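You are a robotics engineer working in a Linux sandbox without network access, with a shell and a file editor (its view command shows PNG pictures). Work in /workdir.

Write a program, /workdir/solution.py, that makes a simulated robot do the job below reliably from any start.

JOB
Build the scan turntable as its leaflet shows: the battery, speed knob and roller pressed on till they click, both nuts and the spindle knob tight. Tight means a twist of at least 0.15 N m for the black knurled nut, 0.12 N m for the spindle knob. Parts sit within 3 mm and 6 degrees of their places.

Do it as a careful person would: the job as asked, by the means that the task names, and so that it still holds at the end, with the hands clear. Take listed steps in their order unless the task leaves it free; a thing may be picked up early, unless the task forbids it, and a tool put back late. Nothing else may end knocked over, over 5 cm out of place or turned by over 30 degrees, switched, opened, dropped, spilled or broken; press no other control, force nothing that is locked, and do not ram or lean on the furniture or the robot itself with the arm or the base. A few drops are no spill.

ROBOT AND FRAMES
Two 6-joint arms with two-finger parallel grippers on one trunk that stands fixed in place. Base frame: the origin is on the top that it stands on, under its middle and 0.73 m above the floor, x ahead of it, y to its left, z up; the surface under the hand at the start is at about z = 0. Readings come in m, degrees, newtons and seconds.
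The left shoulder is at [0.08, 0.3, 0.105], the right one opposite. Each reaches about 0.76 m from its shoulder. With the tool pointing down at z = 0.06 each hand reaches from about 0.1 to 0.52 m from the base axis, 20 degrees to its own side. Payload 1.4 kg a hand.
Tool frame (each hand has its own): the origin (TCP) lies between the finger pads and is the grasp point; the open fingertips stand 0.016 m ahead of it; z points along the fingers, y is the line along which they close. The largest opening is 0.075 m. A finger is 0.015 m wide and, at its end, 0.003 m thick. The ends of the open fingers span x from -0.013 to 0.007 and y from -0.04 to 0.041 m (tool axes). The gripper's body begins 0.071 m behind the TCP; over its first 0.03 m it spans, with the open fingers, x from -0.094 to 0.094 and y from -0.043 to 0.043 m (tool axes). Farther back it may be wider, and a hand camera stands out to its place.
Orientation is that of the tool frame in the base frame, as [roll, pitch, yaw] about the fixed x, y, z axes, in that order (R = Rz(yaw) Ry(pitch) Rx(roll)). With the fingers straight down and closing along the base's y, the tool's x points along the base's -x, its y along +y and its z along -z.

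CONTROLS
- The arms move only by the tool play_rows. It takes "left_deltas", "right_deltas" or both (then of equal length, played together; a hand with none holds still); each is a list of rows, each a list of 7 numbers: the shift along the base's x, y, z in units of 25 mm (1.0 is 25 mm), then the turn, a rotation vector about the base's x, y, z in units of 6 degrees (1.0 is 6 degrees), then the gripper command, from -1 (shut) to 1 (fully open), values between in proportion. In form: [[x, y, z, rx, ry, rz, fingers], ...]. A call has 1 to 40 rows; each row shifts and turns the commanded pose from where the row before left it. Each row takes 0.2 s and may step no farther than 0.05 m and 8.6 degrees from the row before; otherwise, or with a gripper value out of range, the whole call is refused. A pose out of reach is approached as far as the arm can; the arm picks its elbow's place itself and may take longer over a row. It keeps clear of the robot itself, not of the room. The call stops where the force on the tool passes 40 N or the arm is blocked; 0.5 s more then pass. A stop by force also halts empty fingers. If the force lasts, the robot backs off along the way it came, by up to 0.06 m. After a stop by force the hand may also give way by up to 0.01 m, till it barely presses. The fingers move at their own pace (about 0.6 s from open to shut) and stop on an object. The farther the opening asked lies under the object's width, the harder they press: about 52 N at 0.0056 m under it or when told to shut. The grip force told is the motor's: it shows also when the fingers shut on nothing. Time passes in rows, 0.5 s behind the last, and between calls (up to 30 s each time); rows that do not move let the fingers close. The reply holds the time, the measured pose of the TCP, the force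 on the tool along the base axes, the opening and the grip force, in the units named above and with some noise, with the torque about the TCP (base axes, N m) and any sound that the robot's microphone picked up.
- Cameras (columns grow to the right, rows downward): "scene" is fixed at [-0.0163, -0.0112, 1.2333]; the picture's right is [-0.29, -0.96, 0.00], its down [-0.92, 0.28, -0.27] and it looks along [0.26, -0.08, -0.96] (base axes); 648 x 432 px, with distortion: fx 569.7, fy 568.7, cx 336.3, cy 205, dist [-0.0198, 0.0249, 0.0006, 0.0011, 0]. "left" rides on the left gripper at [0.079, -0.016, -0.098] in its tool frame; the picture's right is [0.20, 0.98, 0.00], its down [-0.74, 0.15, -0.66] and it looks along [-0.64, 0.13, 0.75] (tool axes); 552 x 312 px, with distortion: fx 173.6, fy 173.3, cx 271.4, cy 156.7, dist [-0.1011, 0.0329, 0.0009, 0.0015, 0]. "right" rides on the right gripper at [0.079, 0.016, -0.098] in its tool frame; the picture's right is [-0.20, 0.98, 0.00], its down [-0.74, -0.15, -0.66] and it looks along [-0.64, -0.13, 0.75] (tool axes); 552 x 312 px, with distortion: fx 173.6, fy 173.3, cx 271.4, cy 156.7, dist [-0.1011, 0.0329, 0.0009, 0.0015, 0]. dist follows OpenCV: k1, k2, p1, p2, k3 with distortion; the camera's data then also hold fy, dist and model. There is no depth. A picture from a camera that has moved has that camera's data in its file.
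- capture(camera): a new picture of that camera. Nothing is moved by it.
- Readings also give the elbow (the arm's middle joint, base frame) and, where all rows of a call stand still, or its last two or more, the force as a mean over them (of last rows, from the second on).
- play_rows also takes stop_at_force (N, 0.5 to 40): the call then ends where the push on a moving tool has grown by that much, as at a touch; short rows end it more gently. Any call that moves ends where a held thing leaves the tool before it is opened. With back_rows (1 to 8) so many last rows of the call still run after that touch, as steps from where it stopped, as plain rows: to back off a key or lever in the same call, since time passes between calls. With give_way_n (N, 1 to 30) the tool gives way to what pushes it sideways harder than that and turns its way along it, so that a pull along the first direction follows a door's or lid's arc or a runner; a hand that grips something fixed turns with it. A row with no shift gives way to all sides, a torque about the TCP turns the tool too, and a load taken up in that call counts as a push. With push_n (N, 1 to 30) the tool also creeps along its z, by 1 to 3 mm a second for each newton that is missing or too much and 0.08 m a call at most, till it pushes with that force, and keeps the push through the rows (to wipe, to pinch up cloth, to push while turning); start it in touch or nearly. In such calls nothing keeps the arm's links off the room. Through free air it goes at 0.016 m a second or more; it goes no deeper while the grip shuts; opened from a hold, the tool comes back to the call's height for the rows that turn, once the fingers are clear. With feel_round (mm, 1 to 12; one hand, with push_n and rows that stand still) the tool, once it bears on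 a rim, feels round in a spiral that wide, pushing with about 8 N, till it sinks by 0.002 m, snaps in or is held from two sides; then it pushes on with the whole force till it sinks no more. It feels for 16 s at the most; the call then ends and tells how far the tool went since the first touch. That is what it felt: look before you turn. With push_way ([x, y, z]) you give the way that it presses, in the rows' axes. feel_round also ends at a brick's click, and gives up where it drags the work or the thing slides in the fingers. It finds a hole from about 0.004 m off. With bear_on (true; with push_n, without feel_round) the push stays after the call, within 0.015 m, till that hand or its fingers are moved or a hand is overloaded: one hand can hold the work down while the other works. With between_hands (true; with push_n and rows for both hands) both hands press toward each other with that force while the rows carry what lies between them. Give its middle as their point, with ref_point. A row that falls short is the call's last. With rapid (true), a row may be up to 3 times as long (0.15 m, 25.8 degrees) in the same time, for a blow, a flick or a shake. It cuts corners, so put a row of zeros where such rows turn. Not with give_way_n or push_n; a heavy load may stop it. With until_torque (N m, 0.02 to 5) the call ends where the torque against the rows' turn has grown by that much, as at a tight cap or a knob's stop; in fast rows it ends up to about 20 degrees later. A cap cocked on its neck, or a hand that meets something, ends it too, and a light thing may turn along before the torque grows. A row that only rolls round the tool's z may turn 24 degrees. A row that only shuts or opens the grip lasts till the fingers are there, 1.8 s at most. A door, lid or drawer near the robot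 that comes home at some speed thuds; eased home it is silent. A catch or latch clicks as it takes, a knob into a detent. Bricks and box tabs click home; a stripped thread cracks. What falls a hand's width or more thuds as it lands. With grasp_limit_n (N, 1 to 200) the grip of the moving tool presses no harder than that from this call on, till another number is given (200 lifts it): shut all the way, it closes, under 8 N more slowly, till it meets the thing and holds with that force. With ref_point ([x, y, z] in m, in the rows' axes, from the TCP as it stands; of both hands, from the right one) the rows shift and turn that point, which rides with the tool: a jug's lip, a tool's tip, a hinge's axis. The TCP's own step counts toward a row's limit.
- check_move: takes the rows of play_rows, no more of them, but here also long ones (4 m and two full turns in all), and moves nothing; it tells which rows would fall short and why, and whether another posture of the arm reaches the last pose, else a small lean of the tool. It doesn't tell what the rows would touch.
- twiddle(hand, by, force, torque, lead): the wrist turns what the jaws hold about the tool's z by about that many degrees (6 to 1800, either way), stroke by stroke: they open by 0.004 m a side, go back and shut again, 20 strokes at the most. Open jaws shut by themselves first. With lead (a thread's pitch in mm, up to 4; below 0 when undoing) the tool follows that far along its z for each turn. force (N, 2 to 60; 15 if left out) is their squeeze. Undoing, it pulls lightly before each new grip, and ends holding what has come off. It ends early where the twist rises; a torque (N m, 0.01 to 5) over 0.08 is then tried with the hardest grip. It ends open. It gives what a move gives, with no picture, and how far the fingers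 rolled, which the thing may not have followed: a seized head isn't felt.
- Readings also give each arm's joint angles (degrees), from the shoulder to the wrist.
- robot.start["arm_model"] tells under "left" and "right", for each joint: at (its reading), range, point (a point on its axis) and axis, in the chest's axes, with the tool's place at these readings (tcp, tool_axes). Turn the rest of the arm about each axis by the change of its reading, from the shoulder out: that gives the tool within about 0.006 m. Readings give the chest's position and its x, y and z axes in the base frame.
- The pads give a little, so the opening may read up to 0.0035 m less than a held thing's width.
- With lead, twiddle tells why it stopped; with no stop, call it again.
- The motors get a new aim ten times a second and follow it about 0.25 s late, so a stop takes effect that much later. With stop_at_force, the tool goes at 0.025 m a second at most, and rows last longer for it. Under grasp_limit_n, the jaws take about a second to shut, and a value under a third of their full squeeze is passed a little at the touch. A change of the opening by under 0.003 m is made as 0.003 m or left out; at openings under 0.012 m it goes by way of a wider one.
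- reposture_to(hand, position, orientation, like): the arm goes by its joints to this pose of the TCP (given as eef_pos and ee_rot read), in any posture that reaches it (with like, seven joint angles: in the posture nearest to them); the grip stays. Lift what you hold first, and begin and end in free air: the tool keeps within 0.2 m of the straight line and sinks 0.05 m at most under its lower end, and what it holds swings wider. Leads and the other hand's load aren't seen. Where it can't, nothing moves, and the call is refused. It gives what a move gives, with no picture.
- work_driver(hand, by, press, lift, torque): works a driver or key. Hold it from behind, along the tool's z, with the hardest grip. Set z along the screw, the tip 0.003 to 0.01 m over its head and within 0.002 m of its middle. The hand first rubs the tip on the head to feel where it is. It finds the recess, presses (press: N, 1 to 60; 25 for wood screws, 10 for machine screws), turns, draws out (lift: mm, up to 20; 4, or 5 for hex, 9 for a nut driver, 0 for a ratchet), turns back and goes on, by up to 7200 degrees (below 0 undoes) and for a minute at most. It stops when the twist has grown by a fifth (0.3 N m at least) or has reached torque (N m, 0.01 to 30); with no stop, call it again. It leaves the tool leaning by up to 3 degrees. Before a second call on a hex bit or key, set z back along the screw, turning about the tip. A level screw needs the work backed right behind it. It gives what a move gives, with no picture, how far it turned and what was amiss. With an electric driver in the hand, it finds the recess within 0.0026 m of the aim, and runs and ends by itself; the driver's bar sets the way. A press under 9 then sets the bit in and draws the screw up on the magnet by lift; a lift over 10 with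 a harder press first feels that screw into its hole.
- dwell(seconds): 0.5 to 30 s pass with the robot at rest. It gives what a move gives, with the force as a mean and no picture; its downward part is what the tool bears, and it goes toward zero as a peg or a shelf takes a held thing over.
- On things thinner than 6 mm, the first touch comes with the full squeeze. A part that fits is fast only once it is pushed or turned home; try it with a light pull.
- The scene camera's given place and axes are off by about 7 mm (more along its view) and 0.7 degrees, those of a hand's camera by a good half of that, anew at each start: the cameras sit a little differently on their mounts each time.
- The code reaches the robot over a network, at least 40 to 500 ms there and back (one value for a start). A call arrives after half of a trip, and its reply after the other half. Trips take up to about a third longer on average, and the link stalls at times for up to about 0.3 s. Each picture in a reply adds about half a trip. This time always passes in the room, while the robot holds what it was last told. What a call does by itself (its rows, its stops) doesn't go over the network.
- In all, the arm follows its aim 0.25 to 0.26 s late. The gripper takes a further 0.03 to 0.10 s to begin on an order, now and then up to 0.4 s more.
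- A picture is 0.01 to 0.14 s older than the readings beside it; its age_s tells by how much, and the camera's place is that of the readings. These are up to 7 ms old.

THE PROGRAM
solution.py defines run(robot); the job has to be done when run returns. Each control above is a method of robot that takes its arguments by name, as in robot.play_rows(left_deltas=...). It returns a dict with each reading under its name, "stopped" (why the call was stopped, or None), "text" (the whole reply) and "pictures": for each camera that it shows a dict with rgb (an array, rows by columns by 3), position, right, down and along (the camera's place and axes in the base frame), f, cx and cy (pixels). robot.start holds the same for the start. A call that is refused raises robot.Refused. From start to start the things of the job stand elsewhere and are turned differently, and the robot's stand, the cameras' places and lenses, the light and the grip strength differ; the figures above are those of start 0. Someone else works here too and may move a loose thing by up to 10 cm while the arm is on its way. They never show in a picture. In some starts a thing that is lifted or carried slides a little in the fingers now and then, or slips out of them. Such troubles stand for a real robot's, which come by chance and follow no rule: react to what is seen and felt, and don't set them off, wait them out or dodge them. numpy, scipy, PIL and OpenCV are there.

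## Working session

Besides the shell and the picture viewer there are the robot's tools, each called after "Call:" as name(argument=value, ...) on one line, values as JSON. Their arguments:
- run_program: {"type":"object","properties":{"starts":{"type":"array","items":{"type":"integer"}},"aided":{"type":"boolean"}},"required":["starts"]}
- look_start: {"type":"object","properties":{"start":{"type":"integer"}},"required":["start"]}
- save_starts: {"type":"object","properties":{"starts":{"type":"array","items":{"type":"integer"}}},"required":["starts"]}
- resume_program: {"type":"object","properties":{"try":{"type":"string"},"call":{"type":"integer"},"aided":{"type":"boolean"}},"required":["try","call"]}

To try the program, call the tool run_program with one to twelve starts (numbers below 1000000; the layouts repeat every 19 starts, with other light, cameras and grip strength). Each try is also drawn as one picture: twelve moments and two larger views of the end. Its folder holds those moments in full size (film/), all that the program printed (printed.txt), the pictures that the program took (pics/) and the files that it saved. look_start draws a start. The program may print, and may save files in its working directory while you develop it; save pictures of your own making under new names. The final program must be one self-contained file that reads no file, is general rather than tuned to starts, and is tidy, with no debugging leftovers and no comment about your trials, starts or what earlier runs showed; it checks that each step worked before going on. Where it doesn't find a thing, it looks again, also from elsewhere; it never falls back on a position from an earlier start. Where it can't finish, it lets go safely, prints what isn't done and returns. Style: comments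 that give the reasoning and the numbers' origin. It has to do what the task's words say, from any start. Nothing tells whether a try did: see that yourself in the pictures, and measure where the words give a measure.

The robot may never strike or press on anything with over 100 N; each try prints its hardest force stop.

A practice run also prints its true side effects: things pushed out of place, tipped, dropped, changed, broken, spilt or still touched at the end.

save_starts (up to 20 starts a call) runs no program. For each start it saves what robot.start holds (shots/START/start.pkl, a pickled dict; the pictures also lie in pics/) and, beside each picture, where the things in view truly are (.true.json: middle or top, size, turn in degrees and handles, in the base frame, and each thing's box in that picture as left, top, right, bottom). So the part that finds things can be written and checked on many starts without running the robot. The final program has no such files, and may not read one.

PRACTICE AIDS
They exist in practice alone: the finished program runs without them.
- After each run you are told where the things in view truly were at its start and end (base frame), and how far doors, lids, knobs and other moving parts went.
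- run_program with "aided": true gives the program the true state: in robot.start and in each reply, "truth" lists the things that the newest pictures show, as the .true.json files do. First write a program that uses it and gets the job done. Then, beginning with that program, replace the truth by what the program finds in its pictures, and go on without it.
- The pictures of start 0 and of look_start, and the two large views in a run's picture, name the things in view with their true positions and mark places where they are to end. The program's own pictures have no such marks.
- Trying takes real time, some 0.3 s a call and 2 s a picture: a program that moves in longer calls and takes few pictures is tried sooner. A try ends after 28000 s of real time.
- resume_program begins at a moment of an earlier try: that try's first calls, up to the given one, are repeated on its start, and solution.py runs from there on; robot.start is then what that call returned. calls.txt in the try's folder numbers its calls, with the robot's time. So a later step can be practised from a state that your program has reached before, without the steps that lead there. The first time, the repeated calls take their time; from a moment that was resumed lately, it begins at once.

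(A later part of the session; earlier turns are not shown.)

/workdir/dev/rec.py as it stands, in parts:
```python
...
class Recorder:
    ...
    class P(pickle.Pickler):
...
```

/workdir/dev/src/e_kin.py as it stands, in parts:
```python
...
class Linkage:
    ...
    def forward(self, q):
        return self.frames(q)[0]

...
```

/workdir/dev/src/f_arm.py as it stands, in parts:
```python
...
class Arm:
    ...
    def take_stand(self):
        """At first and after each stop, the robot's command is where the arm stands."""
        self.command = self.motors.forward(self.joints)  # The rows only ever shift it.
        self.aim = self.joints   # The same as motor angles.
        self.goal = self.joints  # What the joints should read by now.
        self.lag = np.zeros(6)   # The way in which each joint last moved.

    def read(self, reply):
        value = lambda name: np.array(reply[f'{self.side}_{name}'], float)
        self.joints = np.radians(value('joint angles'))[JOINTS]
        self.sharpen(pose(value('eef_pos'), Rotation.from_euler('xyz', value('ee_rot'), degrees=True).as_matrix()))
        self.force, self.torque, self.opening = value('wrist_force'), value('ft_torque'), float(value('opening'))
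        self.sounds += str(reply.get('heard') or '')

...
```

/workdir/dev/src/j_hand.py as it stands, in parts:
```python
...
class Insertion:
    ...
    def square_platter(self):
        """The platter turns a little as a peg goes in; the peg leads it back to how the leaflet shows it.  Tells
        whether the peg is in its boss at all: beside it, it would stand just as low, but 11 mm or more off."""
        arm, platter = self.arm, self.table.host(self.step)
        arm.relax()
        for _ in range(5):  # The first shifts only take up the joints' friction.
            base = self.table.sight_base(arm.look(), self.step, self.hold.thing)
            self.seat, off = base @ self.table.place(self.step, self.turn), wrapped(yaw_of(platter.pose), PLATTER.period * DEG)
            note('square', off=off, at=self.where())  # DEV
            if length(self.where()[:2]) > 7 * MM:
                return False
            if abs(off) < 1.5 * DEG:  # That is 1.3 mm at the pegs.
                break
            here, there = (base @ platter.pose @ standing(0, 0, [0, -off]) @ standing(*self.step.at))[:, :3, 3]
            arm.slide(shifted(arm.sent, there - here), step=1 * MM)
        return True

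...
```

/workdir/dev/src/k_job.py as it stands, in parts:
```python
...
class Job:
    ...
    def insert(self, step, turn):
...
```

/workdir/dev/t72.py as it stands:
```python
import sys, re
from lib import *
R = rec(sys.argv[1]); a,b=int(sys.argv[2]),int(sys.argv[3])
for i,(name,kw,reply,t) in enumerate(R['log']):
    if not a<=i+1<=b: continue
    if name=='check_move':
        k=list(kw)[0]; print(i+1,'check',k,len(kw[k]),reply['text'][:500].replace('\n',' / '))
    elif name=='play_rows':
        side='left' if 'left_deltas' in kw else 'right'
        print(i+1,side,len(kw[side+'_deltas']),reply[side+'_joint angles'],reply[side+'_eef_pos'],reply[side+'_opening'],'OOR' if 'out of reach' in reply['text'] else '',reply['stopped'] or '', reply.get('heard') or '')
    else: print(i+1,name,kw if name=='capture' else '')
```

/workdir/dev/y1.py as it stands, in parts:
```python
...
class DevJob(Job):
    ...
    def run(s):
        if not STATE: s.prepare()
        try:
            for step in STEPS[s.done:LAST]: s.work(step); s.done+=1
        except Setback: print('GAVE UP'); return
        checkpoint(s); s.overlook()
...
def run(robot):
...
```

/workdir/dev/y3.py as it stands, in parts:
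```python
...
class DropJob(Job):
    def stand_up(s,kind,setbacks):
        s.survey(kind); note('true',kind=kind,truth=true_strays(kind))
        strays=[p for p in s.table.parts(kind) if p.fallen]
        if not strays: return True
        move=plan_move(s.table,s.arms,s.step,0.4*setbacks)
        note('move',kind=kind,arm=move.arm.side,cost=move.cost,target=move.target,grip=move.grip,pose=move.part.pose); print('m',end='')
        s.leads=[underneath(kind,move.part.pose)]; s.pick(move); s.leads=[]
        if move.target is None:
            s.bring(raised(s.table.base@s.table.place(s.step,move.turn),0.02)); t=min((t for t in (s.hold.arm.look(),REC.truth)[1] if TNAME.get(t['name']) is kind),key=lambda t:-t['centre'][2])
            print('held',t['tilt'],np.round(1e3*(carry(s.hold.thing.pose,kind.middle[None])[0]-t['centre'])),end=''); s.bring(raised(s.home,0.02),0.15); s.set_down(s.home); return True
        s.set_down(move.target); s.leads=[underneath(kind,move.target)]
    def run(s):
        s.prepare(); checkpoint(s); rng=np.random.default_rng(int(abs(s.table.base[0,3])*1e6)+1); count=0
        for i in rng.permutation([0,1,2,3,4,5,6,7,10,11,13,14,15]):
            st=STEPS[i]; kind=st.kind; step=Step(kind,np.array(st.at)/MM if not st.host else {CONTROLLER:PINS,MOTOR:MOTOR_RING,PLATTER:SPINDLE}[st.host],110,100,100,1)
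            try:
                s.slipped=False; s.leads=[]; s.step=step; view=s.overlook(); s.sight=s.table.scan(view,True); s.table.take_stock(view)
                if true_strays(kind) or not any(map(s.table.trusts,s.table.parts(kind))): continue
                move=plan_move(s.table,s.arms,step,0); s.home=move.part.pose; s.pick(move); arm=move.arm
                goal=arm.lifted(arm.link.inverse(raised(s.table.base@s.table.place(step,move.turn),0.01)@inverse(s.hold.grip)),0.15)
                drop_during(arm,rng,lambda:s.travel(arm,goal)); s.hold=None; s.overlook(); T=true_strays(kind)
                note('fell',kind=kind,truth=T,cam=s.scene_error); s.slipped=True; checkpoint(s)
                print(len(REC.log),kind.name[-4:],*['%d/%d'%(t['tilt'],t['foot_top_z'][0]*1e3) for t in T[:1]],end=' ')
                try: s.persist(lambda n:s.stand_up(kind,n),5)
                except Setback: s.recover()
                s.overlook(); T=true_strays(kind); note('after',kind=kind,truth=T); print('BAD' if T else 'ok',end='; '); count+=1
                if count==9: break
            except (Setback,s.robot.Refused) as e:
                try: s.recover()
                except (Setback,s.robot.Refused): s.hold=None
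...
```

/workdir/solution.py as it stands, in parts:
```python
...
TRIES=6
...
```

```bash
cd /workdir/dev; sed -i 's/if length(self.where()\[:2\]) > 7 \* MM:/if length(self.where()[:2]) > 8 * MM:/' src/j_hand.py; sed -i 's/plan_move(s.table,s.arms,step,0)/plan_move(s.table,s.arms,step,s.table.parts(step.kind),0)/; s/plan_move(s.table,s.arms,s.step,0.4\*setbacks)/plan_move(s.table,s.arms,s.step,s.table.parts(s.step.kind),0.4*setbacks)/' y2.py y3.py; cat y1.py; cat build.py; python build.py y1.py TRIES=6; (python mock.py 4 8 2>&1 | tail -8 | cut -c1-400); python t72.py 038_start49 914 922 | cut -c1-150
```

```text
TNAME={'speed controller':CONTROLLER,'battery pack':BATTERY,'can motor':MOTOR,'speed knob':SPEED_KNOB,'drive roller':ROLLER,'idler wheel':IDLER,'drum wheel':DRUM,'ball post':POST,'motor bridge':BRIDGE,'black knurled nut':NUT,'scan platter':PLATTER,'spindle knob':SPINDLE_KNOB,'marker peg':PEG}
class DevJob(Job):
    """checkpoints, and a line of print for each step"""
    def work(s,step):
        checkpoint(s); n=len(REC.notes); c=len(REC.log)
        try: s.persist(lambda setbacks: s.advance(step, setbacks), TRIES)
        finally: print(summary(step,REC.notes[n:],len(REC.log)-c,c+BASECALL),end='; ')
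    def run(s):
        if not STATE: s.prepare()
        try:
            for step in STEPS[s.done:LAST]: s.work(step); s.done+=1
        except Setback: print('GAVE UP'); return
        checkpoint(s); s.overlook()
def summary(step,N,calls,c):
    g=lambda t:[n for n in N if n['tag']==t]; o='%d %s %s p%d'%(c,step.kind.name[-4:],''.join(n['arm'][0] for n in g('move')),sum(n['depth']<step.rim for n in g('peck')))
    if g('sink') and g('sink')[-1]['rocks']: o+=' r%d'%g('sink')[-1]['rocks']
    if g('stroke'): o+=' s%d T%.2f'%(len(g('stroke')),g('stroke')[-1]['T'])
    if g('square'): o+=' q'+','.join('%.1f'%np.degrees(i['off']) for i in g('square'))
    if g('inspect'): o+=' m'+','.join('%.0f'%(i['match']*100) for i in g('inspect'))
    return o
LAST=99; TRIES=4
def run(robot):
    s=restore() if STATE else DevJob(robot); s.robot=robot
    for a in s.arms: a.robot=robot
    if not hasattr(s,'thread'):  # old checkpoint
        s.thread=None
        for a in s.arms:
            a.command=a.motors.forward(a.aim); a.follow(a.lifted(a.joints,0.17)); P=a.motors.forward(a.joints)
            a.read(robot.reposture_to(hand=a.side,position=P[:3,3].tolist(),orientation=Rotation.from_matrix(P[:3,:3]).as_euler('xyz',degrees=True).tolist(),like=np.insert(np.degrees(a.joints),2,0).tolist())); a.take_stand(); a.command=P
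    s.run()
"""build.py [extra files...] [ck file] [NAME=value] -> ../solution.py ; 'final' alone builds without the recorder and the DEV lines"""
import sys,glob,base64,zlib,re
src=''.join(open(f).read() for f in sorted(glob.glob('/workdir/dev/src/*.py')))
if sys.argv[1:]==['final']: src=''.join(l for l in src.splitlines(True) if not l.rstrip().endswith('# DEV'))
else:
    ck=[f for f in sys.argv[1:] if f.endswith('.pkl')]
    src+=''.join('\n\n'+open('/workdir/dev/'+f).read() for f in sys.argv[1:] if f.endswith('.py'))+open('/workdir/dev/rec.py').read()
    src+=''.join(a+'\n' for a in sys.argv[1:] if '=' in a)
    src+='STATE=%r\nBASECALL=%d\n'%((base64.b64encode(zlib.compress(open(ck[0],'rb').read())),int(re.findall(r'ck_(\d+)',ck[0])[0])) if ck else (None,0))
compile(src,'solution.py','exec'); open('/workdir/solution.py','w').write(src); print(len(src.splitlines()),'lines')
2646 lines
== start 4
54 ller l p2 m90; 80 tery l p3; 105 otor r p2 m90; 129 knob l p2; 154 ller l p2; 179 dler l p2 m90; 203 drum r p2 m90; 229 post r p2 m90; 253 post r p2 m90; [288 0] route lacks 5
277 post r p2 m90; [312 0] route lacks 5
301 idge r p2 m90; 325 nut r p3 s18 T0.55; 452 nut r p3 s20 T0.55; [602 0] route lacks 11
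591 tter r p2 m90; 616 knob r p3 s18 T0.55; 743  peg r p2 q-0.0 m90; 769  peg r p2 q0.0 m90; 796  peg r p2 q0.0 m90; wall 17 calls 824 sim 0
== start 8
54 ller l p2 m90; 80 tery l p3; 105 otor l p2 m90; 129 knob l p2; 154 ller r p2; 179 dler l p2 m90; 203 drum r p2 m90; 229 post r p2 m90; 253 post r p2 m90; 277 post r p2 m90; 301 idge l p2 m90; 325 nut r p3 s18 T0.55; 452 nut rr p3 s22 T0.55; 626 tter r p2 m90; 651 knob r p3 s18 T0.55; [778 0] route lacks 5
778  peg r p2 q0.0 m90; 804  peg r p2 q0.0 m90; 830  peg r p2 q0.0 m90; wall 17 calls 858 sim 0
914 check right_deltas 33 every row is in reach
915 right 11 [26.5, 1.3, 0.0, 95.0, 45.2, 91.9, 35.2] [0.4073, -0.1046, 0.1903] 0.0256   
916 capture {'camera': 'right'}
917 right 1 [26.6, 1.4, 0.0, 95.1, 45.2, 92.1, 35.3] [0.4072, -0.1047, 0.1899] 0.0256   
918 right 1 [26.6, 1.4, 0.0, 95.1, 45.2, 92.1, 35.4] [0.4071, -0.1045, 0.1898] 0.0357   
919 right 7 [26.7, 2.6, 0.0, 87.3, 51.9, 92.1, 35.8] [0.4065, -0.1037, 0.2178] 0.0357   
920 right 17 [-69.9, -9.6, 0.0, 74.8, 79.9, 90.3, 0.3] [0.154, -0.558, 0.3004] 0.0357   
921 capture {'camera': 'scene'}
922 capture {'camera': 'scene'}
```

```bash
cd /workdir/dev; python - <<'E'
s=open('y1.py').read()
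s=s.replace("LAST=99; TRIES=4","LAST=99; TRIES=4; RESYNC=0")
s=s[:s.index("    if not hasattr(s,'thread')")]+'''    if RESYNC:
        for a in s.arms:
            a.read(robot.start); a.take_stand(); P=a.motors.forward(a.joints)
            a.read(robot.reposture_to(hand=a.side,position=P[:3,3].tolist(),orientation=Rotation.from_matrix(P[:3,:3]).as_euler('xyz',degrees=True).tolist(),like=np.insert(np.degrees(a.joints),2,0).tolist())); a.take_stand(); a.command=P
    s.run()
'''
open('y1.py','w').write(s)
E
python build.py y1.py ../runs/038_start49/ck_877.pkl TRIES=10 RESYNC=1
```

```text
2646 lines
```

Call:
resume_program(try="038_start49", call=920, aided=true)

```text
start 49: the program ran to its end; ended at 2666 s after 194 calls; force stops 0; side effects: none; picture: runs/039_start49/film.png
truly, at the start (base frame, m): turntable base middle [0.407, -0.045, 0.048], turned -90.0 degrees; speed controller middle [0.426, 0.158, 0.016], turned -93.0 degrees; can motor middle [0.358, 0.196, 0.02], turned 146.0 degrees; idler wheel middle [0.522, 0.318, 0.006], turned 29.0 degrees; drum wheel middle [0.391, 0.326, 0.011], turned -58.0 degrees; ball post middle [0.314, -0.409, 0.026], turned 8.0 degrees; ball post middle [0.211, -0.34, 0.026], turned 118.0 degrees; ball post middle [0.193, -0.289, 0.026], turned 11.0 degrees; motor bridge middle [0.103, 0.084, 0.005], turned 176.0 degrees; scan platter middle [0.478, -0.349, 0.011], turned -69.0 degrees; marker peg middle [0.502, -0.15, 0.022], turned -179.0 degrees; marker peg middle [0.137, -0.219, 0.022], turned 45.0 degrees; marker peg middle [0.51, -0.202, 0.022], turned -42.0 degrees; battery pack middle [0.269, 0.283, 0.01], turned -86.0 degrees; speed knob middle [0.117, -0.042, 0.008], turned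 -55.0 degrees; drive roller middle [0.225, 0.05, 0.007], turned -14.0 degrees
truly, at the end (base frame, m): turntable base middle [0.407, -0.045, 0.048], turned -90.0 degrees; speed controller middle [0.374, 0.043, 0.03], turned -91.0 degrees; can motor middle [0.407, -0.016, 0.034], turned 11.0 degrees; idler wheel middle [0.407, -0.047, 0.05], turned -76.0 degrees; ball post middle [0.449, -0.074, 0.04], turned -153.0 degrees; ball post middle [0.366, -0.073, 0.04], turned 177.0 degrees; motor bridge middle [0.408, -0.016, 0.063], turned 90.0 degrees; scan platter middle [0.407, -0.097, 0.077], turned 28.0 degrees; marker peg middle [0.406, -0.145, 0.094], turned 149.0 degrees; marker peg middle [0.45, -0.075, 0.094], turned -158.0 degrees; marker peg middle [0.366, -0.072, 0.094], turned -45.0 degrees; battery pack middle [0.445, 0.043, 0.024], turned 90.0 degrees; speed knob middle [0.374, 0.043, 0.043], turned -11.0 degrees; drive roller middle [0.407, -0.016, 0.05], turned -3.0 degrees; black knurled nut middle [0.45, -0.016, 0.076], turned 86.0 degrees; black knurled nut middle [0.364, -0.016, 0.076], turned -101.0 degrees
Trying anew: no grip takes the marker peg to its place.
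Trying anew: no grip takes the marker peg to its place.
Trying anew: no grip takes the marker peg to its place.
879  peg rr p1 q4.6,2.9,-1.2 m84; wall 197 calls 194 sim 2666
```

```bash
cd /workdir/dev; python t100.py 039_start49 0 1100 land base | cut -c1-160 | head -70
```

```text
3 SETBACK no grip takes the marker peg to its place
4 SETBACK no grip takes the marker peg to its place
8 ident marker peg -> marker peg 1.01 0.91 [476.9, -99.6, 0.0]
8 SETBACK no grip takes the marker peg to its place
16 ident marker peg -> nut 0.65 0.65 [472.4, -93.3, -0.2]
48 ident drum -> drum 0.68 0.33 [484.9, 488.7, -0.1]
48 ident speed knob -> speed knob 0.92 0.61 [380.3, 425.1, 0.3]
48 ident speed knob -> speed knob 1.05 0.45 [453.9, 455.6, -0.1]
48 ident nut -> spindle knob 0.88 0.43 [473.2, 412.0, -0.1]
48 ident marker peg -> marker peg 1.08 0.52 [496.9, 505.5, -0.0]
51 ident nut -> nut 1.30 0.51 [309.9, 497.8, -0.4]
51 ident roller -> roller 1.16 0.61 [237.9, 447.3, 0.1]
51 ident nut -> nut 1.22 0.45 [288.8, 421.6, -0.1]
51 ident speed knob -> speed knob 1.10 0.58 [383.6, 462.5, -0.5]
54 ident roller -> roller 1.29 0.64 [233.0, 450.9, 0.1]
57 ident nut -> nut 0.51 0.49 [481.6, 394.9, -0.2]
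57 ident nut -> nut 0.97 0.48 [583.3, 414.0, 0.1]
99 ident speed knob -> speed knob 1.18 0.63 [387.8, 441.4, 0.0]
99 ident nut -> ball post 1.09 0.60 [287.8, 434.2, 0.1]
99 ident speed knob -> spindle knob 0.75 0.45 [464.4, 464.9, -0.1]
99 ident speed knob -> speed knob 1.09 0.54 [388.0, 442.1, -0.5]
99 ident nut -> spindle knob 0.92 0.55 [478.2, 417.7, 0.6]
117 peer [508.3, -100.4, -0.0]
120 peer [508.3, -100.4, -0.0]
123 peer [508.3, -100.4, -0.0]
123 found marker peg -0.01 0.24 [550.5, -75.2, 5.1] 85
126 peer [401.2, -87.9, 100.0]
129 peer [401.2, -87.9, 100.0]
132 peer [401.2, -87.9, 100.0]
132 found marker peg 0.19 0.45 [461.2, -90.1, 88.4] 4
134 MOVE marker peg right 2.12 [461.2, -90.1, 88.4] lean 4 toolz [ 0.19  0.19 -0.96] [285.0, -35.0, -0.2]
136 ident2 marker peg 0.70 [459.9, -88.9, 81.2] [461.2, -90.1, 88.4] 3
142 low marker peg 0.77 [462.0, -88.1, 77.9] [459.9, -88.9, 81.2] 3
144 low marker peg 0.85 [463.6, -88.1, 76.4] [462.0, -88.1, 77.9] 2
147 held 0.94 0.94 [0.8, 0.1, -0.2] [0.8, 0.1, -0.2] w 14.3
149 held 0.90 0.90 [0.1, 0.7, -0.5] [0.1, 0.7, -0.5] w 14.3
159 peer [285.0, -35.0, 0.0]
162 peer [285.0, -35.0, 0.0]
165 peer [285.0, -35.0, 0.0]
165 found marker peg 0.43 0.79 [281.5, -35.5, 1.8] 1
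166 MOVE marker peg right 2.57 [281.5, -35.5, 1.8] lean 1 toolz [ 0.27 -0.15 -0.95] None
168 ident marker peg -> marker peg 1.90 0.88 [285.0, -34.1, 0.6]
171 low marker peg 0.82 [284.7, -34.2, 0.6] [285.0, -34.1, 0.6] 0
174 held 0.80 0.88 [0.1, 0.2, 0.3] [-0.4, -0.1, 0.9] w 14.3
179 held 0.92 0.92 [0.1, 0.2, 0.3] [0.1, 0.2, 0.3] w 14.3
180 peck [0.0, 0.0] [-1.8, -0.8, 88.0] h 88.1 up 0.5 F [2.7 2.  1.1]
181 peck [0.2, 0.0] [2.2, -1.0, 71.7] h 71.7 up 3.4 F [ 0.4 -0.8  1.6]
182 sink [2.4, -1.2, 69.9] h 70.0 up 14.1 F [-2.9 -0.6  6.4] 
184 square 4.6
186 square 2.9
188 square -1.2
192 inspect 0.84 0.83 87 [0.4, -0.0, 1.3, 13.3, -17.9, -0.2]
```

```bash
cd /workdir/dev; python build.py y1.py TRIES=8
```

```text
2645 lines
```

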